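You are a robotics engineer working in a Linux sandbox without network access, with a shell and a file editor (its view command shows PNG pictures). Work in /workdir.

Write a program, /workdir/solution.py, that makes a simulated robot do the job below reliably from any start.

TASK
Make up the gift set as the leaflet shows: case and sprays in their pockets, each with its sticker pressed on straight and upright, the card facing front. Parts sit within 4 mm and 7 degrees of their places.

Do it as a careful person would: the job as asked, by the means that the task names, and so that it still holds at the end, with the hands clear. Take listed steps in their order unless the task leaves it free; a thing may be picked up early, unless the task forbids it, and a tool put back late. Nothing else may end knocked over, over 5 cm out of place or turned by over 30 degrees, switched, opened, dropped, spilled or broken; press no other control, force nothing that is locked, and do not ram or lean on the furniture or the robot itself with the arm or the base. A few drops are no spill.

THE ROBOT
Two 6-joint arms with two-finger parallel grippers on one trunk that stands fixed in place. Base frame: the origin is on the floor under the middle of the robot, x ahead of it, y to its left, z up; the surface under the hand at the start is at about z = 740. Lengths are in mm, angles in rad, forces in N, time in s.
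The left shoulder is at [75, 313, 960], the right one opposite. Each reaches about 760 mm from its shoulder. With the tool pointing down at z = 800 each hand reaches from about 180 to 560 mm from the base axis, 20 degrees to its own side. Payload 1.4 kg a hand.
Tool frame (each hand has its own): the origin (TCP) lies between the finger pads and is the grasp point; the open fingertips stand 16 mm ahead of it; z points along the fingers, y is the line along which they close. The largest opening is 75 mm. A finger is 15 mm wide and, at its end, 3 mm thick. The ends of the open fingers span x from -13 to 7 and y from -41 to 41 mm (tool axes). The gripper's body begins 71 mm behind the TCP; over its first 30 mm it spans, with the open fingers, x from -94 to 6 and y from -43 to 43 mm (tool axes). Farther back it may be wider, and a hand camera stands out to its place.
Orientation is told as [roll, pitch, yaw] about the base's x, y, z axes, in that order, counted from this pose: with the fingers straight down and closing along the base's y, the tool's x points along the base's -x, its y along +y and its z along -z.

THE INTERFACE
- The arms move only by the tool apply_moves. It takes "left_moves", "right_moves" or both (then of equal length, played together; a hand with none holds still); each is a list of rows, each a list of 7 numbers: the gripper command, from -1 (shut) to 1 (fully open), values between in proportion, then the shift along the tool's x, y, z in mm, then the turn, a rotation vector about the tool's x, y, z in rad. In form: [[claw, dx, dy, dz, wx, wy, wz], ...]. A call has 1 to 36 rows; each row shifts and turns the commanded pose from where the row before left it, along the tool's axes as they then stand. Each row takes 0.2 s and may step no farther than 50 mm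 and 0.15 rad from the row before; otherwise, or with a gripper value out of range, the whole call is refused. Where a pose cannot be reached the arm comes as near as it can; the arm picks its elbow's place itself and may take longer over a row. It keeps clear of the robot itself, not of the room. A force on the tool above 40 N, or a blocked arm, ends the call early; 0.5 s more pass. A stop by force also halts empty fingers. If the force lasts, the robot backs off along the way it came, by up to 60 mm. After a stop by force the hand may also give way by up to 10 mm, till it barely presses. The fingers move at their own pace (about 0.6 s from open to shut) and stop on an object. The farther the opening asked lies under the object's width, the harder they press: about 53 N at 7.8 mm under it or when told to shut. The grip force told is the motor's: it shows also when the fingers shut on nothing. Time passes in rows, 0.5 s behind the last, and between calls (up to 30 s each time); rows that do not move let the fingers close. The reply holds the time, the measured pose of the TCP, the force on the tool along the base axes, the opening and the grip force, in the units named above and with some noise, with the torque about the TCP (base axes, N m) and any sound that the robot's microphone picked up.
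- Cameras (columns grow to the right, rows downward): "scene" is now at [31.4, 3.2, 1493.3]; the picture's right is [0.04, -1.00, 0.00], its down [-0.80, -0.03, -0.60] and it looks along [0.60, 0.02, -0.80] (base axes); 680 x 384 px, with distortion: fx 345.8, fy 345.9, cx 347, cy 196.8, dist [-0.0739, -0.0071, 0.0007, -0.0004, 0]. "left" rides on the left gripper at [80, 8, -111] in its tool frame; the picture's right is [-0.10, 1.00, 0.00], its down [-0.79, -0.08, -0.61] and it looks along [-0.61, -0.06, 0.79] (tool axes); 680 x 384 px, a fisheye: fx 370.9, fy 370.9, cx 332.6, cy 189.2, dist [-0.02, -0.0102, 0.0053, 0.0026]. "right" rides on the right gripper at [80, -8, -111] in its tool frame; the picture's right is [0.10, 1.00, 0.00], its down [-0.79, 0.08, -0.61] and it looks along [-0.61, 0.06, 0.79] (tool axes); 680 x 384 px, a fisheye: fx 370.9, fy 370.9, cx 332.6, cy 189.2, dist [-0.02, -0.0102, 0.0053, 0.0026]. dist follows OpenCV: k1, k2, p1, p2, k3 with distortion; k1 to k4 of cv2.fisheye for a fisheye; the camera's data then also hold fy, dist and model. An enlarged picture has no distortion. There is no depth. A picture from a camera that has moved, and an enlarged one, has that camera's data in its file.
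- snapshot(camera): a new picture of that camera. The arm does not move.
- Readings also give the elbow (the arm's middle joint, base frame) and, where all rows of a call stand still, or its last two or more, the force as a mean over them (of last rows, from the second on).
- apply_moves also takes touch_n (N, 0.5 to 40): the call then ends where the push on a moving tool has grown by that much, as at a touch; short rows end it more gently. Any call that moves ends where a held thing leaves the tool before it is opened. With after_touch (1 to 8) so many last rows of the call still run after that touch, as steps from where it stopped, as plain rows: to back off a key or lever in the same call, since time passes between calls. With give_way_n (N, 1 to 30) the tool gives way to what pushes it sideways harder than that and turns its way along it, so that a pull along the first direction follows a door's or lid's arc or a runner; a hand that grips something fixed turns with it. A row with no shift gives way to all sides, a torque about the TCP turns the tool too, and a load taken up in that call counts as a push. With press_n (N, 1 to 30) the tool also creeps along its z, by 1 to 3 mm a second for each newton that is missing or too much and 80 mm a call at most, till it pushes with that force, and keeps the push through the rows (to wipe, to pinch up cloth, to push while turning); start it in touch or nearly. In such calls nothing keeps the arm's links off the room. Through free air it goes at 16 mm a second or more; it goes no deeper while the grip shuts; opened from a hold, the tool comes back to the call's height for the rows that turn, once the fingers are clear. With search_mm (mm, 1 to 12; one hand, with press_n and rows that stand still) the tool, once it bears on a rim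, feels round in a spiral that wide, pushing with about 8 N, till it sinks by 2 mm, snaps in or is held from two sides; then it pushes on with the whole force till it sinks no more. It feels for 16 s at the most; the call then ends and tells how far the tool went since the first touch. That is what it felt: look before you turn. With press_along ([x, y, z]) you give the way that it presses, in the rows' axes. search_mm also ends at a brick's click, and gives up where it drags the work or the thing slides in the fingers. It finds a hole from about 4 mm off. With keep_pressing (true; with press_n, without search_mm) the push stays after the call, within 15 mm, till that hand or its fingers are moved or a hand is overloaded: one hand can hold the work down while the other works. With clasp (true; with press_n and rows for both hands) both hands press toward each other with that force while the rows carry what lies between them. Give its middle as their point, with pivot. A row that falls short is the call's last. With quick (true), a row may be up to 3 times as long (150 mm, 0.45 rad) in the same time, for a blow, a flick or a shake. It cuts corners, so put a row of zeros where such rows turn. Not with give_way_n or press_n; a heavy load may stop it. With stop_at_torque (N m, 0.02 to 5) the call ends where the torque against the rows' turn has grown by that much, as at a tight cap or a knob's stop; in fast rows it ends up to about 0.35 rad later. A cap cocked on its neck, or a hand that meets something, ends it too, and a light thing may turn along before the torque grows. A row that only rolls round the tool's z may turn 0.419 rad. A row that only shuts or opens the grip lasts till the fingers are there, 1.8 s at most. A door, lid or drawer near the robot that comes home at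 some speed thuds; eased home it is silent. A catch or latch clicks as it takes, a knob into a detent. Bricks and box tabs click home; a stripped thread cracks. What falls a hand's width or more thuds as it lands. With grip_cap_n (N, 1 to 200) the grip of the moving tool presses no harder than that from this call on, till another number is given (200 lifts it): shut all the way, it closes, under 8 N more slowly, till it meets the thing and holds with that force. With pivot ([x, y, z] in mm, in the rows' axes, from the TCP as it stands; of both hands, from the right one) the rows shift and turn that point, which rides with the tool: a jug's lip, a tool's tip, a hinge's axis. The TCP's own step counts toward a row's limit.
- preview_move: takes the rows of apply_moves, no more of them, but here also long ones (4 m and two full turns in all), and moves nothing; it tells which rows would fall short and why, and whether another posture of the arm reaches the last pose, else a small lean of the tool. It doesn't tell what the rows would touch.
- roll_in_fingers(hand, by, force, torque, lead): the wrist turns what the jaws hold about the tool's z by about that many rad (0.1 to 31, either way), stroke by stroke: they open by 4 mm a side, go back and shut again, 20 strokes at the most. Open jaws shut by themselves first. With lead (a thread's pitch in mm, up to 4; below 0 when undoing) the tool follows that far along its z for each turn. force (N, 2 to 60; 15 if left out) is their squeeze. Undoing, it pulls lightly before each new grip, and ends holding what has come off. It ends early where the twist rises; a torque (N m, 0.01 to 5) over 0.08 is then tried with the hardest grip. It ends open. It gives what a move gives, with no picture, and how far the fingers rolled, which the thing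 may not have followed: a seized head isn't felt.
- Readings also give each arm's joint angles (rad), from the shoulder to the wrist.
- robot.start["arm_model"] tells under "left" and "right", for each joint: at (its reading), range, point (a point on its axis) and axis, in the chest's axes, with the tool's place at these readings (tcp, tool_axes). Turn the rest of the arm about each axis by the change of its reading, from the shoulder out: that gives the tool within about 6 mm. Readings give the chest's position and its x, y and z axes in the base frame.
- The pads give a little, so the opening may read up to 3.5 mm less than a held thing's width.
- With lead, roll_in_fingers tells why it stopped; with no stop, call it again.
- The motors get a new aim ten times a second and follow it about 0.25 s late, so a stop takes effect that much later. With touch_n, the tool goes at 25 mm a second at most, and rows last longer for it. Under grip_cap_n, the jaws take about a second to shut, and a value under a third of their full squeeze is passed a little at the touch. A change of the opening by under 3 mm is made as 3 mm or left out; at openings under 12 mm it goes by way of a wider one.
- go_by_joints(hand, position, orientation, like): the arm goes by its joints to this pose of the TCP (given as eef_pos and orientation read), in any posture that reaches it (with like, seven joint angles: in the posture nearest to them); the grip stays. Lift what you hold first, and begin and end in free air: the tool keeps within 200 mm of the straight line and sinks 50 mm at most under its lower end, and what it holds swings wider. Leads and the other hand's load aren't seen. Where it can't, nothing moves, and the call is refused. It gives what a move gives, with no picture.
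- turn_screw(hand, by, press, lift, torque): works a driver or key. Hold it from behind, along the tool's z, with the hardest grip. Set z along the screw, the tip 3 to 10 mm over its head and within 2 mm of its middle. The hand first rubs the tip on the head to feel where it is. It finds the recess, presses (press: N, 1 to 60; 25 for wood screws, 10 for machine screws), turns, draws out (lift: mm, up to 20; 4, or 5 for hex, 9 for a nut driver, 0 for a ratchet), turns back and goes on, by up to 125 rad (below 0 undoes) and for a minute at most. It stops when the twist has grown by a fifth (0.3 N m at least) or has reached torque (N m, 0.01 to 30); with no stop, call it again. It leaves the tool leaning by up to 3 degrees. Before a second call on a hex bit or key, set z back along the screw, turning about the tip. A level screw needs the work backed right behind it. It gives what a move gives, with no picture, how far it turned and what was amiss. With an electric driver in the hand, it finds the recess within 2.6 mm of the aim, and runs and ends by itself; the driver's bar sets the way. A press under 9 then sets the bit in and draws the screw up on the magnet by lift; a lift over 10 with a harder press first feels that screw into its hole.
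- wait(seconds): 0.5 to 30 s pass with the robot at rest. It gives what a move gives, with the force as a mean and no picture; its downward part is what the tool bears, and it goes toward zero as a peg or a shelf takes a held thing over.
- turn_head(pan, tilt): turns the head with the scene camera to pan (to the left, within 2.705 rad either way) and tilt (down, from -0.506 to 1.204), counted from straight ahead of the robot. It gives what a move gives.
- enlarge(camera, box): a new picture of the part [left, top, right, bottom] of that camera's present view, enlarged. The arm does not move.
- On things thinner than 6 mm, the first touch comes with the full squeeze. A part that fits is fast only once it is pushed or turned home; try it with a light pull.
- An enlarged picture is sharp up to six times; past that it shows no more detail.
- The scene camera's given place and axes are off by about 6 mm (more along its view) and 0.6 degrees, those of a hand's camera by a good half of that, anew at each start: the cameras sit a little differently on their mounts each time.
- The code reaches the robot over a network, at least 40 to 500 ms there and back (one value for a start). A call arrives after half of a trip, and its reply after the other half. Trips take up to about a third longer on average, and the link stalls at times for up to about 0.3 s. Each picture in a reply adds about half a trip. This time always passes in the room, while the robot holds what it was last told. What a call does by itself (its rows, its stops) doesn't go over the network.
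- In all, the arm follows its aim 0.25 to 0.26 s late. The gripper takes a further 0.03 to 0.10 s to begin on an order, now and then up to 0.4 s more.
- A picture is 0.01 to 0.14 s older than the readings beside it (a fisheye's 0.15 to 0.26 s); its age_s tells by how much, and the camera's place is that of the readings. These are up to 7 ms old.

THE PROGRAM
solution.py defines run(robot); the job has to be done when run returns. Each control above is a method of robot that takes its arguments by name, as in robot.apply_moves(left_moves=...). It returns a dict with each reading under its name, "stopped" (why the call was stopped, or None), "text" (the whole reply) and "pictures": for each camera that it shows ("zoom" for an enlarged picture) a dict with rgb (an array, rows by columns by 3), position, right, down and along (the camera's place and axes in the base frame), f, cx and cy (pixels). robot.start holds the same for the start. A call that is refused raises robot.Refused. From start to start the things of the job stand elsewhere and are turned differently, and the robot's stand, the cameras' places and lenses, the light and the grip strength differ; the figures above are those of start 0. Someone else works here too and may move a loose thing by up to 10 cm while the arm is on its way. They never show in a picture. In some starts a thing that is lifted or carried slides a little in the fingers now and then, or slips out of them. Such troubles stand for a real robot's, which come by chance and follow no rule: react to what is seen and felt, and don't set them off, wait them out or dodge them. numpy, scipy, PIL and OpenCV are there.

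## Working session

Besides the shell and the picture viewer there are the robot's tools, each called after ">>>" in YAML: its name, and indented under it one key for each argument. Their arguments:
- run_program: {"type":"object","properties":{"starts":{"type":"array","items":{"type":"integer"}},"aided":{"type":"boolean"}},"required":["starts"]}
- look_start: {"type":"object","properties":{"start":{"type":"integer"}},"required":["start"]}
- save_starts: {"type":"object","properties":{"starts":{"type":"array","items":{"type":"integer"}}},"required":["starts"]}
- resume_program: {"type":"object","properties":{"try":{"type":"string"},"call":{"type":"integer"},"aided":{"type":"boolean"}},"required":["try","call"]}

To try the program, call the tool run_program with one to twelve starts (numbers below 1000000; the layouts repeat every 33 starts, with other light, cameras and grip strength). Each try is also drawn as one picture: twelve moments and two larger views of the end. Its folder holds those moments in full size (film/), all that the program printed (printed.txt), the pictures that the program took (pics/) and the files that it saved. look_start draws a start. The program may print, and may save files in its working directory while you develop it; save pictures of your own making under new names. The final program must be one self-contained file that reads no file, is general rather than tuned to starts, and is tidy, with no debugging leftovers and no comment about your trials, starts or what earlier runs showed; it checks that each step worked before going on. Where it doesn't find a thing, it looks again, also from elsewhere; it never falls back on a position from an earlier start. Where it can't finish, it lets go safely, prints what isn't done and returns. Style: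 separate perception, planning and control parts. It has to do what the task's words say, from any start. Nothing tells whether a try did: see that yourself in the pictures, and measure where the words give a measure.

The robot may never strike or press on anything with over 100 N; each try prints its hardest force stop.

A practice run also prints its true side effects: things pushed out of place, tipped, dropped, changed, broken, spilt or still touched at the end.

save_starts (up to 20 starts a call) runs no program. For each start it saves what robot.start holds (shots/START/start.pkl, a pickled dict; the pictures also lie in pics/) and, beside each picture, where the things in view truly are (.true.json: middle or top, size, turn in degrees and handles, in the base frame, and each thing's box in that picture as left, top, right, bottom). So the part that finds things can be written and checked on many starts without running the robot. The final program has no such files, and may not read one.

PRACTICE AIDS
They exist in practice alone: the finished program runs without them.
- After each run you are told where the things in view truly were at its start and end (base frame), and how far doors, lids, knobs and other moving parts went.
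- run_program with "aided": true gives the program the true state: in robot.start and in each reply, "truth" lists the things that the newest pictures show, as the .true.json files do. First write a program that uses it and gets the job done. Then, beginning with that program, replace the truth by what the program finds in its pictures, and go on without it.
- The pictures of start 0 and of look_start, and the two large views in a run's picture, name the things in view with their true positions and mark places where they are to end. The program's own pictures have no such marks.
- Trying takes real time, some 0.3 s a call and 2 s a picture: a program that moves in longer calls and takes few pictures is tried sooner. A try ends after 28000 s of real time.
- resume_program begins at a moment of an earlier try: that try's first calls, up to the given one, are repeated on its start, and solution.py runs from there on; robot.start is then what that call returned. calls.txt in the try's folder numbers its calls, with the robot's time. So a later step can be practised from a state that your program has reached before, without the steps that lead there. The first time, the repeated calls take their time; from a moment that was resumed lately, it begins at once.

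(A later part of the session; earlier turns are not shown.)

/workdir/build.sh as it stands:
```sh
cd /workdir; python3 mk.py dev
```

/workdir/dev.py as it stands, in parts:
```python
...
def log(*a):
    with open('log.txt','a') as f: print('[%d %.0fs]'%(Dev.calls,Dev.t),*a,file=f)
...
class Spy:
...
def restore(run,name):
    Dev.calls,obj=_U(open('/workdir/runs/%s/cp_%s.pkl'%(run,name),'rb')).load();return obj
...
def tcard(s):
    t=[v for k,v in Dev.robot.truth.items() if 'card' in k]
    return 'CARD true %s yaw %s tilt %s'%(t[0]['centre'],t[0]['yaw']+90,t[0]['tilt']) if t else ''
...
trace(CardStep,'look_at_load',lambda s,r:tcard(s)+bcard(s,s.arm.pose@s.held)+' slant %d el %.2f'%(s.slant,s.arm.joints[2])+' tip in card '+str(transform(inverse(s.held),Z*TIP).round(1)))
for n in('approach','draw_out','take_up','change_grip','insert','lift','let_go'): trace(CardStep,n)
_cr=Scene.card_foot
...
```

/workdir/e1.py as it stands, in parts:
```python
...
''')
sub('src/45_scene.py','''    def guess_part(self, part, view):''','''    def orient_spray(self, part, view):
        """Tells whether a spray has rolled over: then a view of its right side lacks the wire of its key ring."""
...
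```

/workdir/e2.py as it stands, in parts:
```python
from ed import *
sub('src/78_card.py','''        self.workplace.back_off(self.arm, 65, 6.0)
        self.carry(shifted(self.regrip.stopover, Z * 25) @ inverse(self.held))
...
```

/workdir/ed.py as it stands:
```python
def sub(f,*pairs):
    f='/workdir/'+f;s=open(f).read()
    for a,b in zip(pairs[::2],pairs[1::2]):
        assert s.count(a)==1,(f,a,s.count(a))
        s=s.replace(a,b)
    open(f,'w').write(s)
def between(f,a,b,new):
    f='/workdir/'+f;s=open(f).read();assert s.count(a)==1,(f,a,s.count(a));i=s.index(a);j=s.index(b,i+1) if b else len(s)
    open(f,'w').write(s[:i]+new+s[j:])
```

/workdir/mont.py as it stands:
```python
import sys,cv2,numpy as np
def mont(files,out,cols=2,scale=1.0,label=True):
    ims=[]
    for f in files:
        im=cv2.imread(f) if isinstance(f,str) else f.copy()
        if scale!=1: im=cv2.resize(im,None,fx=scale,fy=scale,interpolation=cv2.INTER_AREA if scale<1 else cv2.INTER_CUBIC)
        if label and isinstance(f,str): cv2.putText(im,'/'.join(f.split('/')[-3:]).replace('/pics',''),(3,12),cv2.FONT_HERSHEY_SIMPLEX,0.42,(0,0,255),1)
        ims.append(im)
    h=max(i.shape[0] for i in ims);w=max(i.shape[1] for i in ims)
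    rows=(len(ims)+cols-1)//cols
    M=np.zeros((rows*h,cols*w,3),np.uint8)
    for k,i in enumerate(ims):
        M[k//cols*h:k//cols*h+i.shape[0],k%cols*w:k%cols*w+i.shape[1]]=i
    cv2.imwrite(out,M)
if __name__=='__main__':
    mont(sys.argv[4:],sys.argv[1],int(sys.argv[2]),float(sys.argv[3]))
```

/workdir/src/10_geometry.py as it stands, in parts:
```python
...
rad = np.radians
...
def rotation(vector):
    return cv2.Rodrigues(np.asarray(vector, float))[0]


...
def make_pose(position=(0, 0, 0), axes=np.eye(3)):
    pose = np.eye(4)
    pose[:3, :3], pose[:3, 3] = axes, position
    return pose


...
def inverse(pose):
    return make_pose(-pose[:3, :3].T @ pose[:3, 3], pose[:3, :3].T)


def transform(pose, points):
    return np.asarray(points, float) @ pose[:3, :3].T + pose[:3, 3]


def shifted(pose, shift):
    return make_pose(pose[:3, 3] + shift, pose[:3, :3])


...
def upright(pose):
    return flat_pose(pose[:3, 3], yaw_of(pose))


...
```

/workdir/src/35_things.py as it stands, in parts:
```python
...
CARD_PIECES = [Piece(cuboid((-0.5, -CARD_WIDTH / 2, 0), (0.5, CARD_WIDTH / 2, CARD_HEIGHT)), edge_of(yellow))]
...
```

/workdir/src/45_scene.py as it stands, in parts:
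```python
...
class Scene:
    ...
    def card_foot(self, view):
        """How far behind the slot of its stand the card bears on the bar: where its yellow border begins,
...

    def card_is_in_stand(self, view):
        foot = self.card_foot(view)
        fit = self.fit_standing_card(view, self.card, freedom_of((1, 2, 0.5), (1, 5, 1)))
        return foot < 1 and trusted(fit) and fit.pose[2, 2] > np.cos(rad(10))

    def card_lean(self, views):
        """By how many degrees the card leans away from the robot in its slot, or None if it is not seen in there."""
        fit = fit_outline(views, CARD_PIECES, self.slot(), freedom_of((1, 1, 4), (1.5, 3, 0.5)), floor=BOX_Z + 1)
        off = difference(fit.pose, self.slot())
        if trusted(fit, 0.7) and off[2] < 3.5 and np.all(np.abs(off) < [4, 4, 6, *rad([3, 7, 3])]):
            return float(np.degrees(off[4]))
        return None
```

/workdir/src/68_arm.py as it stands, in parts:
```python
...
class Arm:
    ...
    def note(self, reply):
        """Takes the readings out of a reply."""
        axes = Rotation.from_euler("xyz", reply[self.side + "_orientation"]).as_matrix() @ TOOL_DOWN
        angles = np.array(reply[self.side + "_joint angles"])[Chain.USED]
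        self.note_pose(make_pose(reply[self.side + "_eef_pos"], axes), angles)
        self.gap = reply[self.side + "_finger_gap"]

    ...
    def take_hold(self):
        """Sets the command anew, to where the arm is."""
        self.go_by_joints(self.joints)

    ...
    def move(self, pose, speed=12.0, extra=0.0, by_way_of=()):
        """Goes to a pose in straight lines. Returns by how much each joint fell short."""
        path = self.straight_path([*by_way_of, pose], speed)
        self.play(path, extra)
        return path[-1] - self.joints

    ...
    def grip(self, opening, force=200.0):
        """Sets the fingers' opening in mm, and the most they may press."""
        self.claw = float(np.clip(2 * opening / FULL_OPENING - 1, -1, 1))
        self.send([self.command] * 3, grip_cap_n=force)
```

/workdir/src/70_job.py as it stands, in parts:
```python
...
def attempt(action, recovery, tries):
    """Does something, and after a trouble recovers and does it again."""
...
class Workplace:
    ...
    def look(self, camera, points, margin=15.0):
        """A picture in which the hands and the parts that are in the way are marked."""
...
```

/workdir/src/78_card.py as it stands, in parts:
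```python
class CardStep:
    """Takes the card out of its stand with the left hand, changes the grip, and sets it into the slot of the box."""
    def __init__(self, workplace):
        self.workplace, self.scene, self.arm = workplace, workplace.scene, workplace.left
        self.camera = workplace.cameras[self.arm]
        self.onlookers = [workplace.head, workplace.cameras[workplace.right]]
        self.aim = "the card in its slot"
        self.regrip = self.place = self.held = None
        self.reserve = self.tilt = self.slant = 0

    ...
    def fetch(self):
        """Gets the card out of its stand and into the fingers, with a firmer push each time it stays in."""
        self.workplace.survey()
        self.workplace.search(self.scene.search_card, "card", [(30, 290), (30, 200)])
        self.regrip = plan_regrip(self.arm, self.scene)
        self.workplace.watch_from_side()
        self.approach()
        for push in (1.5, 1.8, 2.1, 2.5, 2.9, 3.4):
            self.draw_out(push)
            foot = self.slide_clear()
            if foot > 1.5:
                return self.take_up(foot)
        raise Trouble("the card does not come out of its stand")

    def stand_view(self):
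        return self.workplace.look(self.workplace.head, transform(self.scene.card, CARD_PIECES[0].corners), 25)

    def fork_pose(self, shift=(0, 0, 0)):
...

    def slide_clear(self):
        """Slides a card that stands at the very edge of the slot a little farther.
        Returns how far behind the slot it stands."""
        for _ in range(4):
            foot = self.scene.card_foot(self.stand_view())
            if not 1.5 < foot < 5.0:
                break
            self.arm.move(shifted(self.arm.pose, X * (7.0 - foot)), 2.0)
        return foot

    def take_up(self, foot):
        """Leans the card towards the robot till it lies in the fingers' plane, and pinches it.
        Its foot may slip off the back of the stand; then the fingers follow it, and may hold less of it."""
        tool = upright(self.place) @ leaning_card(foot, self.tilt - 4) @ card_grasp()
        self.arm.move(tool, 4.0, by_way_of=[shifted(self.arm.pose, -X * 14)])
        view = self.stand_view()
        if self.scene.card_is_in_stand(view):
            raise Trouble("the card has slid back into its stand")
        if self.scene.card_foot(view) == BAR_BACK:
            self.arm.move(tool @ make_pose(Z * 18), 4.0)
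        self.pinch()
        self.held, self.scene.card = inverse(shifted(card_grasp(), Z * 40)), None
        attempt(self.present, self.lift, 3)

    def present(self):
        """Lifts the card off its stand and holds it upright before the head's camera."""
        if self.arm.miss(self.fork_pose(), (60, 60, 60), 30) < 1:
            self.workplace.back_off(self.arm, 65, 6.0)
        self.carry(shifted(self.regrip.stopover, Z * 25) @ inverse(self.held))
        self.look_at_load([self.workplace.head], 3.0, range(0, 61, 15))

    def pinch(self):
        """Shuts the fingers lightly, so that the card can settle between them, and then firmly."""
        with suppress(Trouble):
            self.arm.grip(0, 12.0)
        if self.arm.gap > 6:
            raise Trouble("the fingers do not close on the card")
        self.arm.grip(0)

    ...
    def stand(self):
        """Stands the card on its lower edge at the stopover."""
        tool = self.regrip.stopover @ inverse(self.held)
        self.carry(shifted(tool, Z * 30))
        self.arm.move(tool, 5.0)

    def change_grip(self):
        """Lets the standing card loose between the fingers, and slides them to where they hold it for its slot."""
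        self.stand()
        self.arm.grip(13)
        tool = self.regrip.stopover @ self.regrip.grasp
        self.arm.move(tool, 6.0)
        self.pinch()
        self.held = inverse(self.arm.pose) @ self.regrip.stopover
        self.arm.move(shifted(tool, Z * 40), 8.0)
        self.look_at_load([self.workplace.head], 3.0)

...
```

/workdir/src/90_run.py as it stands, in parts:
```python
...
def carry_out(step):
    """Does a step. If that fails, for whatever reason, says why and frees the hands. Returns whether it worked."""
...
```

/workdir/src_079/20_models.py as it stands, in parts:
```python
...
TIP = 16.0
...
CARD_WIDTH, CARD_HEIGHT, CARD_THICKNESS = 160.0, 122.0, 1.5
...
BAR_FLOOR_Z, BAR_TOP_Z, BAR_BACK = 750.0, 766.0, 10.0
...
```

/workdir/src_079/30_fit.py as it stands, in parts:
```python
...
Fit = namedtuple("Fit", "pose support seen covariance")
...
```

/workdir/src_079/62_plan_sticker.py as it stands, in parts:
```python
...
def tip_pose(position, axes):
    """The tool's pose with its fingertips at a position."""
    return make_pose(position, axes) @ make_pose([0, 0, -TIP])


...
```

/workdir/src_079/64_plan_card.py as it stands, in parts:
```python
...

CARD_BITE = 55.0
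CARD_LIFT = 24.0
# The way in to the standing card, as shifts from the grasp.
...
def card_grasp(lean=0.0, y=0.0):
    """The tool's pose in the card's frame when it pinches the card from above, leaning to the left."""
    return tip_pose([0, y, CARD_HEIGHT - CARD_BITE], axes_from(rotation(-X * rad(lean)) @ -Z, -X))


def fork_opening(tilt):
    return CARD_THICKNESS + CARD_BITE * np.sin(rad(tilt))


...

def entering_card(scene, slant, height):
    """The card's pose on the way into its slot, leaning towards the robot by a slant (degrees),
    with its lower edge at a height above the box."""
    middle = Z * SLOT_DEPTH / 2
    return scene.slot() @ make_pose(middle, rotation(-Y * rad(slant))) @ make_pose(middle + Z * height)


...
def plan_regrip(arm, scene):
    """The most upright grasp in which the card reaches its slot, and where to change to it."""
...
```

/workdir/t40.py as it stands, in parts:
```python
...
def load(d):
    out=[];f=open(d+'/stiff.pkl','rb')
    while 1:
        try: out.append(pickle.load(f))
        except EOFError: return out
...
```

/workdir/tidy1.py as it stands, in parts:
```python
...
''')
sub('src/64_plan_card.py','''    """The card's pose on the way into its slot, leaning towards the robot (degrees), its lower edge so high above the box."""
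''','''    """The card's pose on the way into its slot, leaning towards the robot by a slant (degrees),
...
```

```bash
cd /workdir; sed -n '/take_up/,$p' runs/081_start7303/log.txt | head -40 | cut -c1-210; echo; for s in 7295 7299 7307 7308; do echo == $s; grep -E "PLAN|STOPPED|RAISED|TROUBLE|  look_at_load" runs/081_start$s/log.txt | head -16 | cut -c1-190; done
```

```text
[68 95s] > CardStep take_up
[70 98s] RAISED 10.0 CARD true [616.0, 338.0, 823.0] yaw 0.0 tilt 22
[70 98s]  fit 23 fit_standing_card v [34] sup 0.95 seen 0.33 d [ 6.6 -7.5  1.7] [ -4.2 -14.   -1.4]deg -> [644.5 325.4 751.6] rpy[ -4.2 -16.4  -1.2]
[70 98s] RAISED 10.0 CARD true [616.0, 338.0, 823.0] yaw 0.0 tilt 22
[77 117s] > CardStep look_at_load
[78 117s]  fit 24 <genexpr> v [35] sup 0.23 seen 0.82 d [-0.  -0.6 -0. ] [0.2 0.1 0.4]deg -> [358.2 319.4 763.3] rpy[ 0.2  0.1 -0. ]
[78 117s]  fit 25 <genexpr> v [35] sup 0.81 seen 0.71 d [ 7.1  5.5 29.4] [ 1.8 -2.1  1.4]deg -> [365.3 325.5 807.7] rpy[ 1.8 -2.1  1. ]
[78 117s]  fit 26 <genexpr> v [35] sup 0.94 seen 0.70 d [ 1.5  0.5 25.9] [0.1 0.2 0.6]deg -> [359.7 320.5 819.2] rpy[0.  0.3 0.2]
[78 117s]  fit 27 <genexpr> v [35] sup 0.97 seen 0.70 d [ 1.1  0.1 11.6] [0.  0.2 0.6]deg -> [359.4 320.1 819.9] rpy[0.  0.2 0.2]
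[78 117s]  fit 28 <genexpr> v [35] sup 0.94 seen 0.70 d [ 0.9 -0.1 -3. ] [0.  0.2 0.5]deg -> [359.2 319.9 820.3] rpy[0.  0.2 0.2]
[78 117s]    look_at_load CARD true [350.0, 323.0, 885.0] yaw 0.0 tilt 1 bel [352.1 326.1 880.9] [0.  0.2 0.2] slant 0 el 2.06 tip in card [-1.3 -0.1 50.4]
[78 117s] > CardStep change_grip
[85 133s] > CardStep look_at_load
[86 133s]  fit 29 <genexpr> v [36] sup 0.26 seen 0.82 d [11.3 -2.3 12.6] [-14.1 -10.1   2.6]deg -> [365.4 315.5 785.2] rpy[-13.9  -9.4   2.6]
[86 133s]  fit 30 <genexpr> v [36] sup 0.20 seen 0.77 d [ 7.7 -2.8 39.3] [-25.8  -4.8   3.8]deg -> [361.8 315.  811.9] rpy[-25.6  -3.8   3.4]
[86 133s] TROUBLE the card is not seen in the fingers
[86 133s] > CardStep lift
[87 138s] > CardStep change_grip
[94 149s] > CardStep look_at_load
[95 149s]  fit 31 <genexpr> v [37] sup 0.98 seen 0.85 d [  0.  -10.6  -3.5] [-0.4  0.3 -0.2]deg -> [363.6 314.1 777.8] rpy[ 0.1 -0.1  0.1]
[95 149s]    look_at_load CARD true [354.0, 317.0, 843.0] yaw 0.0 tilt 0 bel [355.9 320.  838.8] [ 0.1 -0.1  0.1] slant 0 el 1.77 tip in card [-2.9 52.7 68.7]
[95 149s] > CardStep insert
[97 149s]  fit 32 fit_landmark v [38] sup 0.85 seen 0.91 d [ 1.  -0.7  0.2] [-0.  -0.  -0.2]deg -> [508.5  48.3 772.2] rpy[-0.  -0.  -0.5]
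[100 159s] > CardStep look_at_load
[102 159s]  fit 33 <genexpr> v [39, 40] sup 0.96 seen 0.71 d [-3.6  0.1  3.7] [ 0.3  0.1 -0.5]deg -> [566.3  50.3 802.9] rpy[ 0.5  0.3 -0.6]
[102 159s]    look_at_load CARD true [559.0, 56.0, 864.0] yaw 0.0 tilt 1 bel [559.1  55.7 863.9] [ 0.5  0.3 -0.6] slant 0 el 0.98 tip in card [ 0.2 52.9 64.7]
[103 162s] > CardStep look_at_load
[105 162s]  fit 34 <genexpr> v [41, 42] sup 0.94 seen 0.73 d [ 0.7  0.2 -0.1] [0.1 0.1 0.3]deg -> [569.4  49.7 783.6] rpy[ 0.4  0.2 -0.2]
[105 162s]    look_at_load CARD true [562.0, 55.0, 845.0] yaw 0.0 tilt 1 bel [562.   55.3 844.6] [ 0.4  0.2 -0.2] slant 0 el 1.02 tip in card [-0.4 52.8 64.8]
[106 164s] > CardStep look_at_load
[108 164s]  fit 35 <genexpr> v [43, 44] sup 0.88 seen 0.73 d [0.4 0.2 0.6] [ 0.  -0.3 -0.1]deg -> [571.8  49.5 777.9] rpy[ 0.3 -0.5 -0.5]
[108 164s]    look_at_load CARD true [564.0, 55.0, 839.0] yaw 0.0 tilt 0 bel [563.7  55.1 838.9] [ 0.3 -0.5 -0.5] slant 0 el 1.02 tip in card [-0.5 52.7 64.2]
[111 170s] > CardStep let_go
[113 175s] > CardStep lean
[115 175s]  fit 36 card_lean v [45, 46] sup 0.80 seen 0.51 d [-0.6 -0.7 -0.9] [-0.3 -0.2 -0.1]deg -> [570.   48.  752.1] rpy[-0.3 -0.2 -0.4]
[115 175s]    lean -0.2 CARD true [562.0, 54.0, 814.0] yaw 0.0 tilt 0 box 500.0 gap 43.9 x -7.4 el 1.00
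[118 183s] > CardStep lean
[119 183s]  fit 37 card_lean v [47] sup 0.93 seen 0.65 d [-1.4 -0.4  0.6] [-0.  -0.5  0.2]deg -> [569.2  48.3 753.6] rpy[-0.  -0.5 -0.1]
[119 183s]    lean -0.5 CARD true [562.0, 54.0, 814.0] yaw 0.0 tilt 0 box 500.0 gap 43.9 x -323.9 el 2.17
[119 183s] DONE True

== 7295
[48 67s] PLAN tilt 23
[52 76s] PLAN tilt 23
[60 90s] RAISED 0.0 CARD true [634.0, 340.0, 811.0] yaw 0.0 tilt 4
[66 99s] RAISED 4.75 CARD true [637.0, 341.0, 827.0] yaw 0.0 tilt 4
[68 101s] RAISED 5.0 CARD true [640.0, 341.0, 827.0] yaw 0.0 tilt 6
[70 103s] RAISED 6.25 CARD true [643.0, 342.0, 827.0] yaw 0.0 tilt 8
[72 105s] RAISED 7.25 CARD true [645.0, 342.0, 826.0] yaw 0.0 tilt 9
[75 111s] RAISED 10.0 CARD true [609.0, 342.0, 820.0] yaw 0.0 tilt 28
[75 111s] RAISED 10.0 CARD true [609.0, 342.0, 820.0] yaw 0.0 tilt 28
[83 131s]    look_at_load CARD true [349.0, 323.0, 882.0] yaw 0.0 tilt 0 bel [354.1 328.  876.8] [ 0.1 -0.3 -0.6] slant 0 el 1.99 tip in card [-0.3 -1.8 51.7]
[91 146s]    look_at_load CARD true [351.0, 361.0, 871.0] yaw 0.0 tilt 34 bel [356.  366.1 866. ] [-33.7  -0.4  -0.7] slant 0 el 1.71 tip in card [-1.8 15.7 49.4]
[97 160s]    look_at_load CARD true [555.0, 50.0, 866.0] yaw 0.0 tilt 8 bel [554.4  49.7 865.5] [ 0.  -7.9 -0.5] slant 7 el 0.68 tip in card [-1.2 18.7 47.6]
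[100 164s]    look_at_load CARD true [552.0, 55.0, 847.0] yaw 0.0 tilt 6 bel [551.3  54.5 846.6] [-0.2 -6.9 -0.7] slant 7 el 0.78 tip in card [-0.7 18.3 46.5]
[103 167s] TROUBLE the card is not seen in the fingers
[108 174s]    look_at_load CARD true [549.0, 55.0, 866.0] yaw 0.0 tilt 6 bel [548.1  54.7 865.3] [-0.2 -7.  -0.5] slant 7 el 0.74 tip in card [-0.3 18.4 46.6]
[111 178s]    look_at_load CARD true [552.0, 56.0, 843.0] yaw 0.0 tilt 6 bel [551.2  56.1 842.6] [ 0.6 -6.8 -1. ] slant 7 el 0.76 tip in card [-0.7 17.7 47.2]
== 7299
[50 75s] PLAN tilt 25
[54 84s] PLAN tilt 24
[63 100s] RAISED 0.0 CARD true [632.0, 241.0, 811.0] yaw 0.0 tilt 2
[69 111s] RAISED 0.0 CARD true [635.0, 241.0, 811.0] yaw 0.0 tilt 5
[74 122s] STOPPED apply_moves stopped in row 3 (left hand): the held thing left the tool; the commanded pose is now the measured one
[76 124s] TROUBLE the left arm was stopped: stopped in row 3 (left hand): the held thing left the tool; the commanded pose is now the measured one
[77 124s] RAISED 0.0 CARD true [634.0, 241.0, 811.0] yaw 0.0 tilt 4
[83 133s] RAISED 7.5 CARD true [643.0, 240.0, 827.0] yaw 0.0 tilt 6
[85 135s] RAISED 7.5 CARD true [646.0, 240.0, 826.0] yaw 0.0 tilt 8
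[87 137s] RAISED 7.5 CARD true [647.0, 240.0, 826.0] yaw 0.0 tilt 9
[89 139s] RAISED 7.5 CARD true [648.0, 240.0, 826.0] yaw 0.0 tilt 10
[92 146s] RAISED 7.75 CARD true [610.0, 240.0, 821.0] yaw 0.0 tilt 26
[92 146s] RAISED 7.75 CARD true [610.0, 240.0, 821.0] yaw 0.0 tilt 26
[98 162s]    look_at_load CARD true [350.0, 222.0, 860.0] yaw 0.0 tilt 0 bel [350.  222.4 856.2] [ 0.7 -0.5  0.3] slant 0 el 1.97 tip in card [-1.1  3.  74.3]
[106 181s]    look_at_load CARD true [350.0, 224.0, 840.0] yaw -1.0 tilt 1 bel [349.2 224.3 837.7] [ 0.7 -1.3 -0.4] slant 0 el 1.86 tip in card [ 0.5 45.7 68.9]
[111 192s]    look_at_load CARD true [562.0, -43.0, 865.0] yaw 1.0 tilt 4 bel [561.5 -42.3 864.3] [ 2.1 -3.4  0.4] slant 3 el 0.87 tip in card [-0.3 43.4 67.6]
== 7307
[48 60s] PLAN tilt 19
[51 68s] PLAN tilt 20
[60 82s] RAISED 0.0 CARD true [635.0, 340.0, 812.0] yaw 0.0 tilt 6
[66 91s] STOPPED apply_moves stopped in row 3 (left hand): the held thing left the tool; the commanded pose is now the measured one
[68 93s] TROUBLE the left arm was stopped: stopped in row 3 (left hand): the held thing left the tool; the commanded pose is now the measured one
[69 93s] RAISED 0.0 CARD true [631.0, 340.0, 811.0] yaw 0.0 tilt 1
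[75 101s] RAISED 9.75 CARD true [640.0, 341.0, 827.0] yaw 0.0 tilt 1
[77 104s] RAISED 10.0 CARD true [616.0, 341.0, 823.0] yaw 0.0 tilt 22
[77 104s] RAISED 10.0 CARD true [616.0, 341.0, 823.0] yaw 0.0 tilt 22
[85 122s]    look_at_load CARD true [352.0, 323.0, 864.0] yaw 0.0 tilt 0 bel [357.2 328.2 857.6] [ 0.5 -0.3 -0.6] slant 0 el 2.04 tip in card [-3.4 -2.  74.8]
[93 137s]    look_at_load CARD true [355.0, 322.0, 839.0] yaw 0.0 tilt 1 bel [360.  326.1 833.2] [ 0.9 -0.9 -0.4] slant 0 el 1.76 tip in card [-5.5 46.3 73.6]
[98 147s]    look_at_load CARD true [560.0, 55.0, 863.0] yaw 0.0 tilt 6 bel [559.7  53.9 864.9] [ 3.2 -0.3 -1.3] slant 0 el 0.94 tip in card [-0.7 47.2 68.6]
[101 150s]    look_at_load CARD true [563.0, 57.0, 842.0] yaw 0.0 tilt 3 bel [562.3  56.8 841.9] [ 2.9  0.2 -0.6] slant 0 el 0.99 tip in card [-0.4 46.9 69.4]
[104 152s]    look_at_load CARD true [562.0, 57.0, 835.0] yaw 0.0 tilt 1 bel [561.5  56.2 834.3] [ 0.5  0.6 -0.8] slant 0 el 1.01 tip in card [-0.5 47.2 69.7]
== 7308
[48 62s] PLAN tilt 25
[51 70s] PLAN tilt 25
[59 84s] RAISED 0.0 CARD true [634.0, 290.0, 811.0] yaw 0.0 tilt 4
[65 92s] RAISED 0.0 CARD true [634.0, 291.0, 811.0] yaw 0.0 tilt 4
[71 100s] RAISED 0.0 CARD true [635.0, 289.0, 812.0] yaw 0.0 tilt 5
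[76 108s] STOPPED apply_moves stopped in row 1 (left hand): the held thing left the tool; the commanded pose is now the measured one
[78 109s] TROUBLE the left arm was stopped: stopped in row 1 (left hand): the held thing left the tool; the commanded pose is now the measured one
[79 109s] RAISED 0.0 CARD true [628.0, 289.0, 811.0] yaw 0.0 tilt 3
[85 118s] STOPPED apply_moves stopped in row 3 (left hand): the held thing left the tool; the commanded pose is now the measured one
[87 120s] TROUBLE the left arm was stopped: stopped in row 3 (left hand): the held thing left the tool; the commanded pose is now the measured one
[88 120s] RAISED 9.5 CARD true [643.0, 289.0, 827.0] yaw 0.0 tilt 4
[90 124s] RAISED 9.75 CARD true [611.0, 289.0, 821.0] yaw 0.0 tilt 27
[90 124s] RAISED 9.75 CARD true [611.0, 289.0, 821.0] yaw 0.0 tilt 27
[97 140s]    look_at_load CARD true [350.0, 269.0, 869.0] yaw 0.0 tilt 1 bel [351.6 271.7 863.9] [-0.5 -0.5 -0.3] slant 0 el 1.95 tip in card [-0.8  2.6 68.2]
[105 155s]    look_at_load CARD true [351.0, 275.0, 840.0] yaw 0.0 tilt 1 bel [352.3 276.7 836.8] [ 0.9 -1.4  0.4] slant 0 el 1.76 tip in card [-0.4 45.4 70.5]
[110 166s]    look_at_load CARD true [553.0, 7.0, 867.0] yaw 0.0 tilt 4 bel [551.8   7.  866.4] [ 0.1 -4.5 -0.7] slant 4 el 0.80 tip in card [ 3.7 42.6 67.6]
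```

```bash
cd /workdir; sed -n '/take_up/,$p' runs/081_start7295/log.txt | head -22 | cut -c1-210; awk '$1>=73 && $1<=92' runs/081_start7295/moves.txt | cut -c1-200;  awk '$1>=68 && $1<=96' runs/081_start7303/moves.txt | cut -c1-200; python mont.py pics/a.png 3 0.75 runs/081_start7295/v03[789].png runs/081_start7303/v03[567].png
```

```text
[73 107s] > CardStep take_up
[75 111s] RAISED 10.0 CARD true [609.0, 342.0, 820.0] yaw 0.0 tilt 28
[75 111s]  fit 23 fit_standing_card v [37] sup 0.05 seen 0.27 d [-0.4  0.1 -0.1] [  0.  -25.6  -0.1]deg -> [636.4 331.8 749.7] rpy[  0.3 -27.7  -1.2]
[75 111s] RAISED 10.0 CARD true [609.0, 342.0, 820.0] yaw 0.0 tilt 28
[82 131s] > CardStep look_at_load
[83 131s]  fit 24 <genexpr> v [38] sup 0.26 seen 0.80 d [1.7 3.  4.6] [ 0.2 -0.2  0.3]deg -> [360.8 322.8 765.1] rpy[-0.  -0.1 -0.4]
[83 131s]  fit 25 <genexpr> v [38] sup 0.83 seen 0.71 d [ 7.5  8.2 26.2] [ 2.3 -3.   1.1]deg -> [366.6 328.1 801.7] rpy[ 2.1 -2.9  0.3]
[83 131s]  fit 26 <genexpr> v [38] sup 0.97 seen 0.70 d [ 0.7  2.1 25.3] [ 0.3 -0.4  0.1]deg -> [359.8 322.  815.8] rpy[ 0.1 -0.3 -0.6]
[83 131s]  fit 27 <genexpr> v [38] sup 0.96 seen 0.70 d [ 0.4  1.8 10.8] [ 0.3 -0.4  0.1]deg -> [359.6 321.8 816.3] rpy[ 0.1 -0.3 -0.6]
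[83 131s]  fit 28 <genexpr> v [38] sup 0.97 seen 0.70 d [ 0.1  1.5 -3.6] [ 0.3 -0.4  0.1]deg -> [359.3 321.5 816.9] rpy[ 0.  -0.3 -0.7]
[83 131s]    look_at_load CARD true [349.0, 323.0, 882.0] yaw 0.0 tilt 0 bel [354.1 328.  876.8] [ 0.1 -0.3 -0.6] slant 0 el 1.99 tip in card [-0.3 -1.8 51.7]
[83 131s] > CardStep change_grip
[90 146s] > CardStep look_at_load
[91 146s]  fit 29 <genexpr> v [39] sup 0.03 seen 0.84 d [3.  0.5 1.7] [-0.2 -1.9 -1.3]deg -> [357.9 317.9 777.5] rpy[ 0.1 -1.3 -2.2]
[91 146s]  fit 30 <genexpr> v [39] sup 0.92 seen 0.72 d [ 6.5  8.8 39.5] [-34.   -0.5   0.2]deg -> [361.3 326.2 815.3] rpy[-33.7  -0.4  -0.7]
[91 146s]    look_at_load CARD true [351.0, 361.0, 871.0] yaw 0.0 tilt 34 bel [356.  366.1 866. ] [-33.7  -0.4  -0.7] slant 0 el 1.71 tip in card [-1.8 15.7 49.4]
[91 146s] > CardStep insert
[93 146s]  fit 31 fit_landmark v [40] sup 0.82 seen 0.91 d [ 0.5 -1.2 -0.4] [-0.1 -0.1 -0.1]deg -> [505.9  47.7 771.6] rpy[-0.1 -0.1 -0.8]
[95 160s] > CardStep look_at_load
[97 160s]  fit 32 <genexpr> v [41, 42] sup 0.86 seen 0.64 d [-0.6 -2.7  1.6] [ 0.3 -0.3  0.2]deg -> [568.2  43.5 805.1] rpy[ 0.  -7.9 -0.5]
[97 160s]    look_at_load CARD true [555.0, 50.0, 866.0] yaw 0.0 tilt 8 bel [554.4  49.7 865.5] [ 0.  -7.9 -0.5] slant 7 el 0.68 tip in card [-1.2 18.7 47.6]
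[98 164s] > CardStep look_at_load
73 l slide_clear to [662.4 337.1 865.6] len 2.8 err [-1.5  0.2  0.5] [-0.   0.1 -0. ]deg F [-7.8 -0.8 -1. ] gap 23.0
74 l take_up to [618.  334.3 840.3] len 50.1 err [-2.9 -1.4 -1.4] [ 0.2  0.6 -0.3]deg F [-1.2 -0.6 -1.2] gap 23.0
76 l take_up to [623.8 334.2 823.3] len 17.9 err [ 1.6 -0.2 -0. ] [-0.2 -0.2 -0. ]deg F [-7.6 -1.5 -0.6] gap 23.0
79 l back_off to [605.  334.7 885.1] len 65.0 err [-1.6  0.3 -4.6] [-0.2  0.3 -0.1]deg F [ 8.2  0.8 -0.7] gap 1.0
85 l stand to [358.3 319.  807.7] len 27.5 err [-0.8  1.2 -1.9] [-0.   0.2  0.3]deg F [ 0.3 -0.6  2. ] gap 1.0
87 l change_grip to [359.2 375.3 819.8] len 57.2 err [6.1 5.8 3.6] [ 0.8 -1.6  0. ]deg F [-2.1 -2.5  2.4] gap 13.1
90 l change_grip to [359.2 375.3 859.8] len 35.7 err [0.7 0.9 0.7] [ 0.3 -0.1  0. ]deg F [-3.2 -2.  -1.6] gap 0.3
69 l take_up to [624.6 337.2 842.1] len 30.2 err [ 1.  -0.1  0.6] [ 0.4  0.1 -0.2]deg F [-10.1  -1.4  -0.8] gap 19.4
71 l take_up to [629.6 337.2 824.7] len 18.3 err [-3.9 -1.  -2.6] [-0.1  0.9 -0.2]deg F [-9.1 -2.2 -0.6] gap 19.4
74 l back_off to [612.  337.  886.8] len 65.0 err [-0.5  1.5 -1.6] [0.1 0.4 0. ]deg F [ 4.2  0.2 -0.7] gap 0.9
80 l stand to [357.8 319.8 806.4] len 26.2 err [-1.3 -0.3 -1.8] [-0.1  0.3  0.2]deg F [-1.6 -0.2  0.7] gap 0.9
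82 l change_grip to [359.4 374.5 819.8] len 57.2 err [7.1 5.1 5.6] [ 0.7 -1.8  0.8]deg F [-0.8  0.6  2.6] gap 12.9
85 l change_grip to [359.4 374.5 859.8] len 33.7 err [ 1.   0.6 -0.4] [ 0.3 -0.4 -0. ]deg F [-0.8  0.5 -2.4] gap 0.3
87 l lift to [352.4 375.1 889.4] len 31.0 err [-1.5 -0.3 -0.8] [ 0.  0. -0.]deg F [ 2.3  1.5 -1.1] gap 0.3
89 l stand to [363.7 377.7 826.5] len 28.4 err [-2.4 -0.3  0.5] [0.  0.3 0.1]deg F [ 0.  -0.5  2.9] gap 0.3
91 l change_grip to [359.4 374.5 819.8] len 8.0 err [-2.  -2.2 -1.2] [-0.1  0.3 -0.3]deg F [-0.5 -0.7  1.1] gap 13.4
94 l change_grip to [359.4 374.5 859.8] len 42.2 err [ 1.1  1.9 -0.4] [ 0.3 -0.   0.3]deg F [ 1.9  0.6 -3.9] gap 0.3
```

View /workdir/pics/a.png

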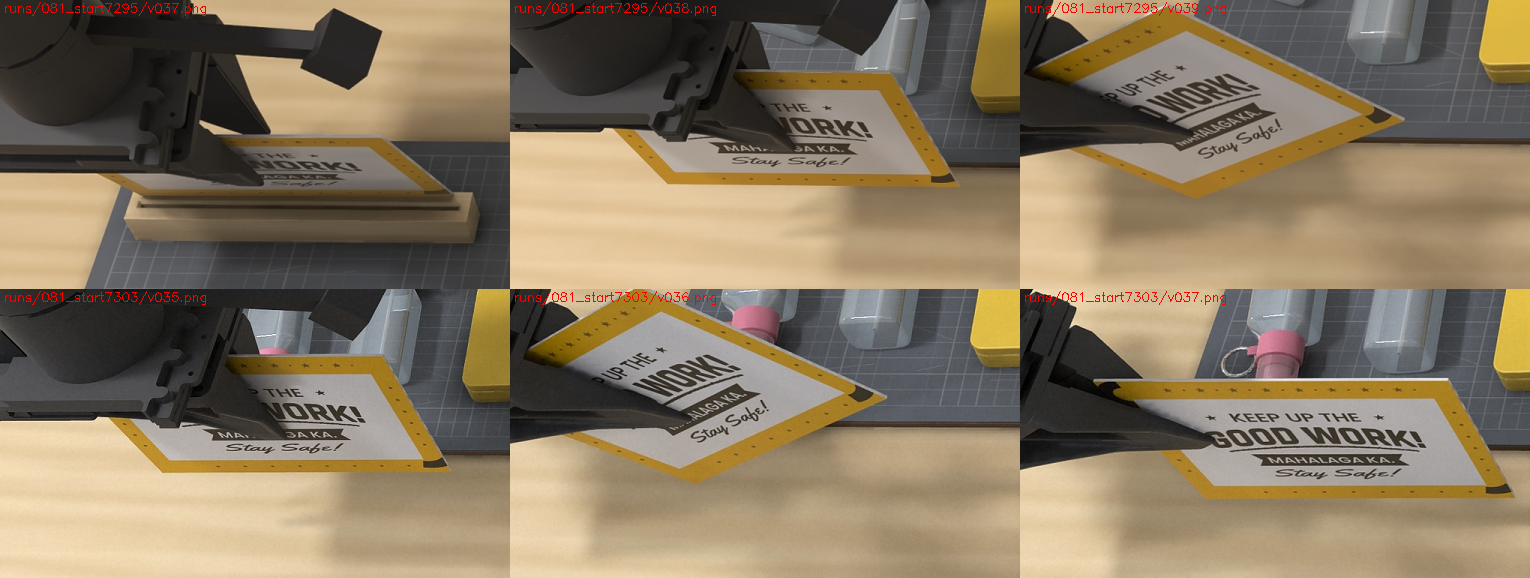

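```bash
cd /workdir; cat > e4.py <<'EOF'
from ed import *
sub('src/78_card.py','''        self.arm.move(tool, 6.0)
        self.pinch()
''','''        rise = CARD_HEIGHT - CARD_BITE - transform(inverse(self.held), Z * TIP)[2]
        self.arm.move(tool, 6.0, by_way_of=[shifted(self.arm.pose, Z * rise)])
        self.pinch()
''','tool @ make_pose(Z * 18)','tool @ make_pose(Z * 15)')
EOF
python e4.py
cat > exp.py <<'EOF'
def run(robot):
    robot=Spy(robot);W=restore('079_start6846','card');W.left.partner,W.right.partner=W.right,W.left
    for a in(W.left,W.right): a.note(robot.start);a.command=a.read_pose;a.take_hold()
    S=CardStep(W);S.regrip=plan_regrip(S.arm,S.scene);S.tilt=27
    S.place=Fit(*pickle.load(open('/workdir/runs/079_start6846/f106.pkl','rb'))['fit']).pose
    S.arm.claw=2*fork_opening(27)/75-1
    f=S.fetch;n=[0]
    def fetch():
        n[0]+=1
        if n[0]>1: return f()
        S.take_up(S.scene.card_foot(S.stand_view()))
    S.fetch=fetch
    log('DONE',carry_out(S));log('END',tcard(S))
EOF
sh build.sh; sed -n 350,358p runs/079_start6846/calls.txt | cut -c1-150
```

```text
350 777.8 s enlarge
351 779.7 s apply_moves
352 782.6 s apply_moves
353 785.3 s apply_moves
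354 786.9 s apply_moves
355 789.2 s apply_moves
356 789.5 s enlarge
357 793.8 s apply_moves
358 794.4 s enlarge
```

>>> resume_program:
  try: "079_start6846"
  call: 356
  aided: true

```text
start 6846: the program ran to its end; ended at 893 s after 49 calls; force stops 0; side effects: none; picture: runs/082_start6846/film.png
truly, at the start (base frame, mm): yellow mask case middle [490.0, 192.0, 759.0], turned -88.0 degrees; pink pocket spray middle [499.0, 347.0, 765.0], turned -95.0 degrees; blue pocket spray middle [496.0, 269.0, 765.0], turned -86.0 degrees; navy sticker middle [556.0, -260.0, 814.0], turned -90.0 degrees; green sticker middle [543.0, -320.0, 814.0], turned -90.0 degrees; orange sticker middle [543.0, -200.0, 814.0], turned -90.0 degrees; yellow greeting card middle [628.0, 290.0, 811.0], turned -90.0 degrees; gift box middle [500.0, 5.0, 760.0], turned -90.0 degrees; gift set board middle [545.0, 5.0, 753.0], turned -90.0 degrees; sticker peel block middle [572.0, -260.0, 781.0], turned -90.0 degrees
truly, at the end (base frame, mm): yellow mask case middle [488.0, 4.0, 774.0], turned -90.0 degrees; pink pocket spray middle [488.0, 79.0, 777.0], turned -90.0 degrees; blue pocket spray middle [490.0, -86.0, 777.0], turned -90.0 degrees; navy sticker middle [487.0, 2.0, 785.0], turned -90.0 degrees; green sticker middle [467.0, 86.0, 794.0], turned -89.0 degrees; orange sticker middle [469.0, -79.0, 794.0], turned -91.0 degrees; yellow greeting card middle [678.0, 282.0, 757.0], turned -95.0 degrees; gift box middle [501.0, 4.0, 760.0], turned -90.0 degrees; gift set board middle [545.0, 5.0, 753.0], turned -90.0 degrees; sticker peel block middle [571.0, -260.0, 781.0], turned -90.0 degrees; gift set leaflet middle [821.0, 3.0, 873.0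], turned -93.0 degrees
Gave up on 'the card in its slot': the card was not found.
```

```bash
cd /workdir; head -40 runs/082_start6846/log.txt | cut -c1-200; head -5 runs/082_start6846/moves.txt | cut -c1-200; ls runs/082_start6846/v*.png | head -3; python mont.py pics/a.png 3 0.75 runs/082_start6846/v00[1-6].png
```

```text
[339 792s] RAISED 6.75 CARD true [640.0, 292.0, 827.0] yaw 5.0 tilt 4
[339 792s] > CardStep take_up
[341 799s] RAISED 0.0 CARD true [678.0, 282.0, 757.0] yaw -5.0 tilt 76
[341 799s]  fit 1 fit_standing_card v [2] sup 0.00 seen 0.16 d [0. 0. 0.] [0. 0. 0.]deg -> [626.7 285.4 749.9] rpy[-0.2 -2.3 -0.1]
[341 799s] RAISED 0.0 CARD true [678.0, 282.0, 757.0] yaw -5.0 tilt 76
[345 813s] > CardStep look_at_load
[346 813s]  fit 2 <genexpr> v [3] sup 0.00 seen 0.82 d [0. 0. 0.] [0. 0. 0.]deg -> [348.1 269.9 766.8] rpy[ 0.3 -0.5  0.3]
[346 813s]  fit 3 <genexpr> v [3] sup 0.00 seen 0.79 d [0. 0. 0.] [0. 0. 0.]deg -> [348.  269.8 781.8] rpy[ 0.3 -0.5  0.3]
[346 813s]  fit 4 <genexpr> v [3] sup 0.00 seen 0.76 d [0. 0. 0.] [0. 0. 0.]deg -> [347.9 269.8 796.8] rpy[ 0.3 -0.5  0.3]
[346 813s]  fit 5 <genexpr> v [3] sup 0.00 seen 0.73 d [0. 0. 0.] [0. 0. 0.]deg -> [347.7 269.7 811.8] rpy[ 0.3 -0.5  0.3]
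[346 813s]  fit 6 <genexpr> v [3] sup 0.00 seen 0.69 d [0. 0. 0.] [0. 0. 0.]deg -> [347.6 269.6 826.8] rpy[ 0.3 -0.5  0.3]
[346 813s]  fit 7 <genexpr> v [3] sup 0.00 seen 0.82 d [0. 0. 0.] [0. 0. 0.]deg -> [348.1 269.9 766.8] rpy[ 0.3 -0.5  0.3]
[346 813s]  fit 8 <genexpr> v [3] sup 0.00 seen 0.79 d [0. 0. 0.] [0. 0. 0.]deg -> [348.  269.8 781.8] rpy[ 0.3 -0.5  0.3]
[346 813s]  fit 9 <genexpr> v [3] sup 0.00 seen 0.76 d [0. 0. 0.] [0. 0. 0.]deg -> [347.9 269.8 796.8] rpy[ 0.3 -0.5  0.3]
[346 813s]  fit 10 <genexpr> v [3] sup 0.00 seen 0.73 d [0. 0. 0.] [0. 0. 0.]deg -> [347.7 269.7 811.8] rpy[ 0.3 -0.5  0.3]
[346 813s]  fit 11 <genexpr> v [3] sup 0.00 seen 0.69 d [0. 0. 0.] [0. 0. 0.]deg -> [347.6 269.6 826.8] rpy[ 0.3 -0.5  0.3]
[346 813s] TROUBLE the card is not seen in the fingers
[346 813s] > CardStep lift
[348 821s] > CardStep look_at_load
[349 821s]  fit 12 <genexpr> v [4] sup 0.00 seen 0.82 d [0. 0. 0.] [0. 0. 0.]deg -> [348.5 270.  763.1] rpy[-0.1  0.  -0. ]
[349 821s]  fit 13 <genexpr> v [4] sup 0.00 seen 0.79 d [0. 0. 0.] [0. 0. 0.]deg -> [348.5 270.1 778.1] rpy[-0.1  0.  -0. ]
[349 821s]  fit 14 <genexpr> v [4] sup 0.00 seen 0.76 d [0. 0. 0.] [0. 0. 0.]deg -> [348.5 270.1 793.1] rpy[-0.1  0.  -0. ]
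[349 821s]  fit 15 <genexpr> v [4] sup 0.00 seen 0.73 d [0. 0. 0.] [0. 0. 0.]deg -> [348.5 270.1 808.1] rpy[-0.1  0.  -0. ]
[349 821s]  fit 16 <genexpr> v [4] sup 0.00 seen 0.70 d [0. 0. 0.] [0. 0. 0.]deg -> [348.5 270.2 823.1] rpy[-0.1  0.  -0. ]
[349 821s]  fit 17 <genexpr> v [4] sup 0.00 seen 0.82 d [0. 0. 0.] [0. 0. 0.]deg -> [348.5 270.  763.1] rpy[-0.1  0.  -0. ]
[349 821s]  fit 18 <genexpr> v [4] sup 0.00 seen 0.79 d [0. 0. 0.] [0. 0. 0.]deg -> [348.5 270.1 778.1] rpy[-0.1  0.  -0. ]
[349 821s]  fit 19 <genexpr> v [4] sup 0.00 seen 0.76 d [0. 0. 0.] [0. 0. 0.]deg -> [348.5 270.1 793.1] rpy[-0.1  0.  -0. ]
[349 821s]  fit 20 <genexpr> v [4] sup 0.00 seen 0.73 d [0. 0. 0.] [0. 0. 0.]deg -> [348.5 270.1 808.1] rpy[-0.1  0.  -0. ]
[349 821s]  fit 21 <genexpr> v [4] sup 0.00 seen 0.70 d [0. 0. 0.] [0. 0. 0.]deg -> [348.5 270.2 823.1] rpy[-0.1  0.  -0. ]
[349 821s] TROUBLE the card is not seen in the fingers
[349 821s] > CardStep lift
[351 830s] > CardStep look_at_load
[352 830s]  fit 22 <genexpr> v [5] sup 0.00 seen 0.82 d [0. 0. 0.] [0. 0. 0.]deg -> [348.4 270.9 763.1] rpy[0.1 0.4 0. ]
[352 830s]  fit 23 <genexpr> v [5] sup 0.00 seen 0.79 d [0. 0. 0.] [0. 0. 0.]deg -> [348.5 270.8 778.1] rpy[0.1 0.4 0. ]
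[352 830s]  fit 24 <genexpr> v [5] sup 0.00 seen 0.76 d [0. 0. 0.] [0. 0. 0.]deg -> [348.6 270.8 793.1] rpy[0.1 0.4 0. ]
[352 830s]  fit 25 <genexpr> v [5] sup 0.00 seen 0.73 d [0. 0. 0.] [0. 0. 0.]deg -> [348.7 270.8 808.1] rpy[0.1 0.4 0. ]
[352 830s]  fit 26 <genexpr> v [5] sup 0.00 seen 0.70 d [0. 0. 0.] [0. 0. 0.]deg -> [348.8 270.7 823.1] rpy[0.1 0.4 0. ]
[352 830s]  fit 27 <genexpr> v [5] sup 0.00 seen 0.82 d [0. 0. 0.] [0. 0. 0.]deg -> [348.4 270.9 763.1] rpy[0.1 0.4 0. ]
[352 830s]  fit 28 <genexpr> v [5] sup 0.00 seen 0.79 d [0. 0. 0.] [0. 0. 0.]deg -> [348.5 270.8 778.1] rpy[0.1 0.4 0. ]
[352 830s]  fit 29 <genexpr> v [5] sup 0.00 seen 0.76 d [0. 0. 0.] [0. 0. 0.]deg -> [348.6 270.8 793.1] rpy[0.1 0.4 0. ]
340 l take_up to [602.4 292.5 838.8] len 43.4 err [-2.9 -0.9 -2.5] [-0.5  0.7 -0. ]deg F [-0.2  1.2  1.5] gap 27.6
344 l back_off to [572.3 289.7 892.8] len 65.0 err [ 0.3  0.1 -1.1] [-0.1  0.2  0.1]deg F [5.2 0.  0.5] gap 0.0
347 l lift to [339.1 269.3 919.8] len 31.0 err [ 0.5 -0.4  1.1] [ 0.  -0.2  0. ]deg F [-0.1 -0.5 -2. ] gap 0.0
350 l lift to [340.6 270.3 916.1] len 31.0 err [ 0.6 -0.1  2.9] [ 0.  -0.3  0. ]deg F [-0.1 -1.3 -2.3] gap 0.0
runs/082_start6846/v001.png
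runs/082_start6846/v002.png
runs/082_start6846/v003.png
```

View /workdir/pics/a.png

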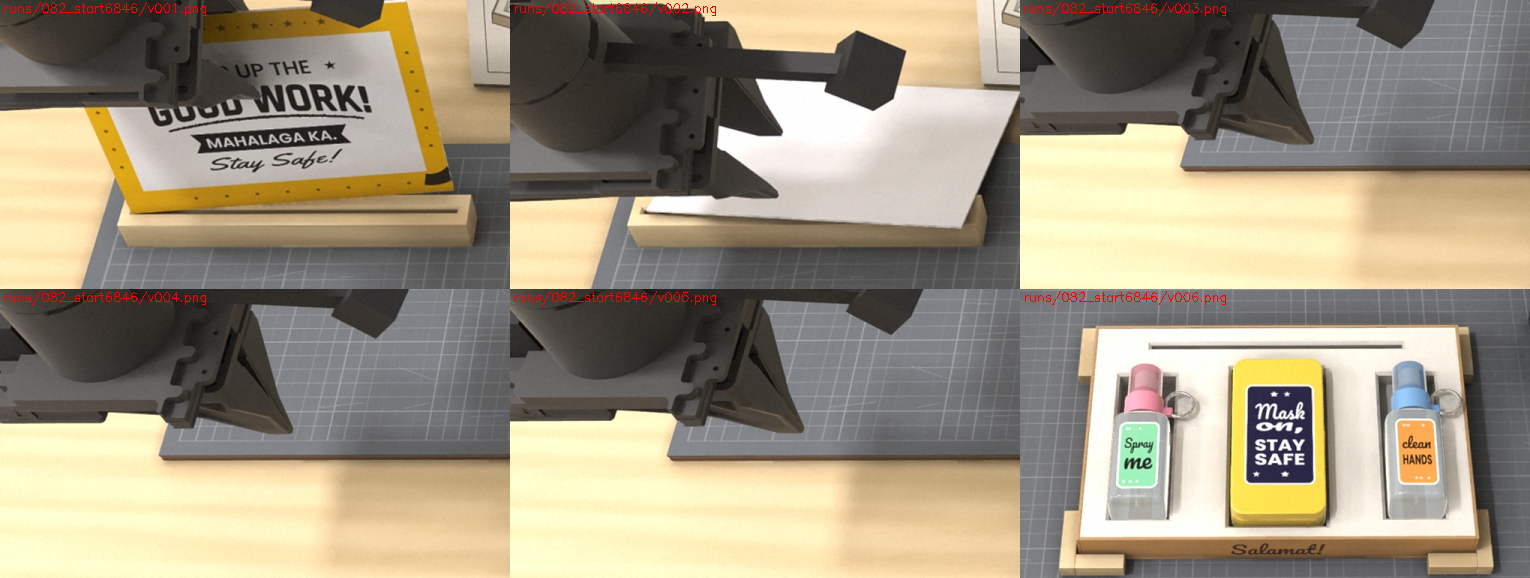

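```bash
cd /workdir; cp -r src src_082; cat > e5.py <<'EOF'
from ed import *
sub('src/64_plan_card.py','''CARD_BITE = 55.0
''','''CARD_BITE, DEEP_BITE = 55.0, 72.0
''')
between('src/64_plan_card.py','def fork_opening(tilt):','def entering_card','''def fork_opening(tilt, bite=CARD_BITE):
    return CARD_THICKNESS + bite * np.sin(rad(tilt))


def fork_grasp(tilt, bite=CARD_BITE):
    """The tool's pose in the card's frame when it is tilted and partly open, so that the near
    finger's tip touches the card's face and the far finger its upper edge."""
    axes = rotation(-Y * rad(tilt)) @ card_grasp()[:3, :3]
    return tip_pose(Z * (CARD_HEIGHT - bite) - axes[:, 1] * fork_opening(tilt, bite) / 2, axes)


''')
sub('src/78_card.py','''            foot = self.slide_clear()
            if foot > 1.5:
                return self.take_up(foot)
''','''            if self.is_out() and self.reach_down():
                return self.take_up()
''','''    def stand_view(self):
        return self.workplace.look(self.workplace.head, transform(self.scene.card, CARD_PIECES[0].corners), 25)
''','''    def is_out(self):
        """Looks how far behind the slot of its stand the card's foot is."""
        view = self.workplace.look(self.workplace.head, transform(self.scene.card, CARD_PIECES[0].corners), 25)
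        self.foot = self.scene.card_foot(view)
        return self.foot > 1.5
''','self.reserve = self.tilt = self.slant = 0','self.reserve = self.tilt = self.foot = self.slant = 0')
between('src/78_card.py','    def slide_clear(self):','    def present(self):','''    def reach_down(self):
        """Takes the card deeper between the fingers. Returns whether it has stayed out of its stand."""
        on_top = upright(self.place) @ make_pose([self.foot, 0, BAR_TOP_Z - BAR_FLOOR_Z])
        self.arm.grip(fork_opening(self.tilt, DEEP_BITE) + 5)
        self.arm.move(on_top @ fork_grasp(self.tilt, DEEP_BITE), 4.0)
        return self.is_out()

    def take_up(self):
        """Pinches the card. That swings its foot off the back of the stand, so it comes to hang lower."""
        self.pinch()
        self.held, self.scene.card = inverse(shifted(card_grasp(), Z * 40)), None
        attempt(self.present, self.lift, 3)

''')
between('src/45_scene.py','    def card_is_in_stand(self, view):','    def card_lean','')
sub('dev.py',"'draw_out','take_up'","'draw_out','reach_down','take_up'")
sub('exp.py','S.take_up(S.scene.card_foot(S.stand_view()))','assert S.is_out() and S.reach_down();S.take_up()')
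EOF
python e5.py; sh build.sh
```

```text
(no output)
```

>>> resume_program:
  try: "079_start6846"
  call: 356
  aided: true

```text
start 6846: the program ran to its end; ended at 806 s after 8 calls; force stops 0; side effects: none; picture: runs/083_start6846/film.png
truly, at the start (base frame, mm): yellow mask case middle [490.0, 192.0, 759.0], turned -88.0 degrees; pink pocket spray middle [499.0, 347.0, 765.0], turned -95.0 degrees; blue pocket spray middle [496.0, 269.0, 765.0], turned -86.0 degrees; navy sticker middle [556.0, -260.0, 814.0], turned -90.0 degrees; green sticker middle [543.0, -320.0, 814.0], turned -90.0 degrees; orange sticker middle [543.0, -200.0, 814.0], turned -90.0 degrees; yellow greeting card middle [628.0, 290.0, 811.0], turned -90.0 degrees; gift box middle [500.0, 5.0, 760.0], turned -90.0 degrees; gift set board middle [545.0, 5.0, 753.0], turned -90.0 degrees; sticker peel block middle [572.0, -260.0, 781.0], turned -90.0 degrees
truly, at the end (base frame, mm): yellow mask case middle [488.0, 4.0, 774.0], turned -90.0 degrees; pink pocket spray middle [488.0, 79.0, 777.0], turned -90.0 degrees; blue pocket spray middle [490.0, -86.0, 777.0], turned -90.0 degrees; navy sticker middle [487.0, 2.0, 785.0], turned -90.0 degrees; green sticker middle [467.0, 86.0, 794.0], turned -89.0 degrees; orange sticker middle [469.0, -79.0, 794.0], turned -91.0 degrees; yellow greeting card middle [634.0, 290.0, 811.0], turned -90.0 degrees; sticker peel block middle [571.0, -260.0, 781.0], turned -90.0 degrees; gift box middle [501.0, 4.0, 760.0], turned -90.0 degrees; gift set board middle [545.0, 5.0, 753.0], turned -90.0 degrees; gift set leaflet middle [821.0, 3.0, 873.0], turned -93.0 degrees
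Gave up on 'the card in its slot': .
```

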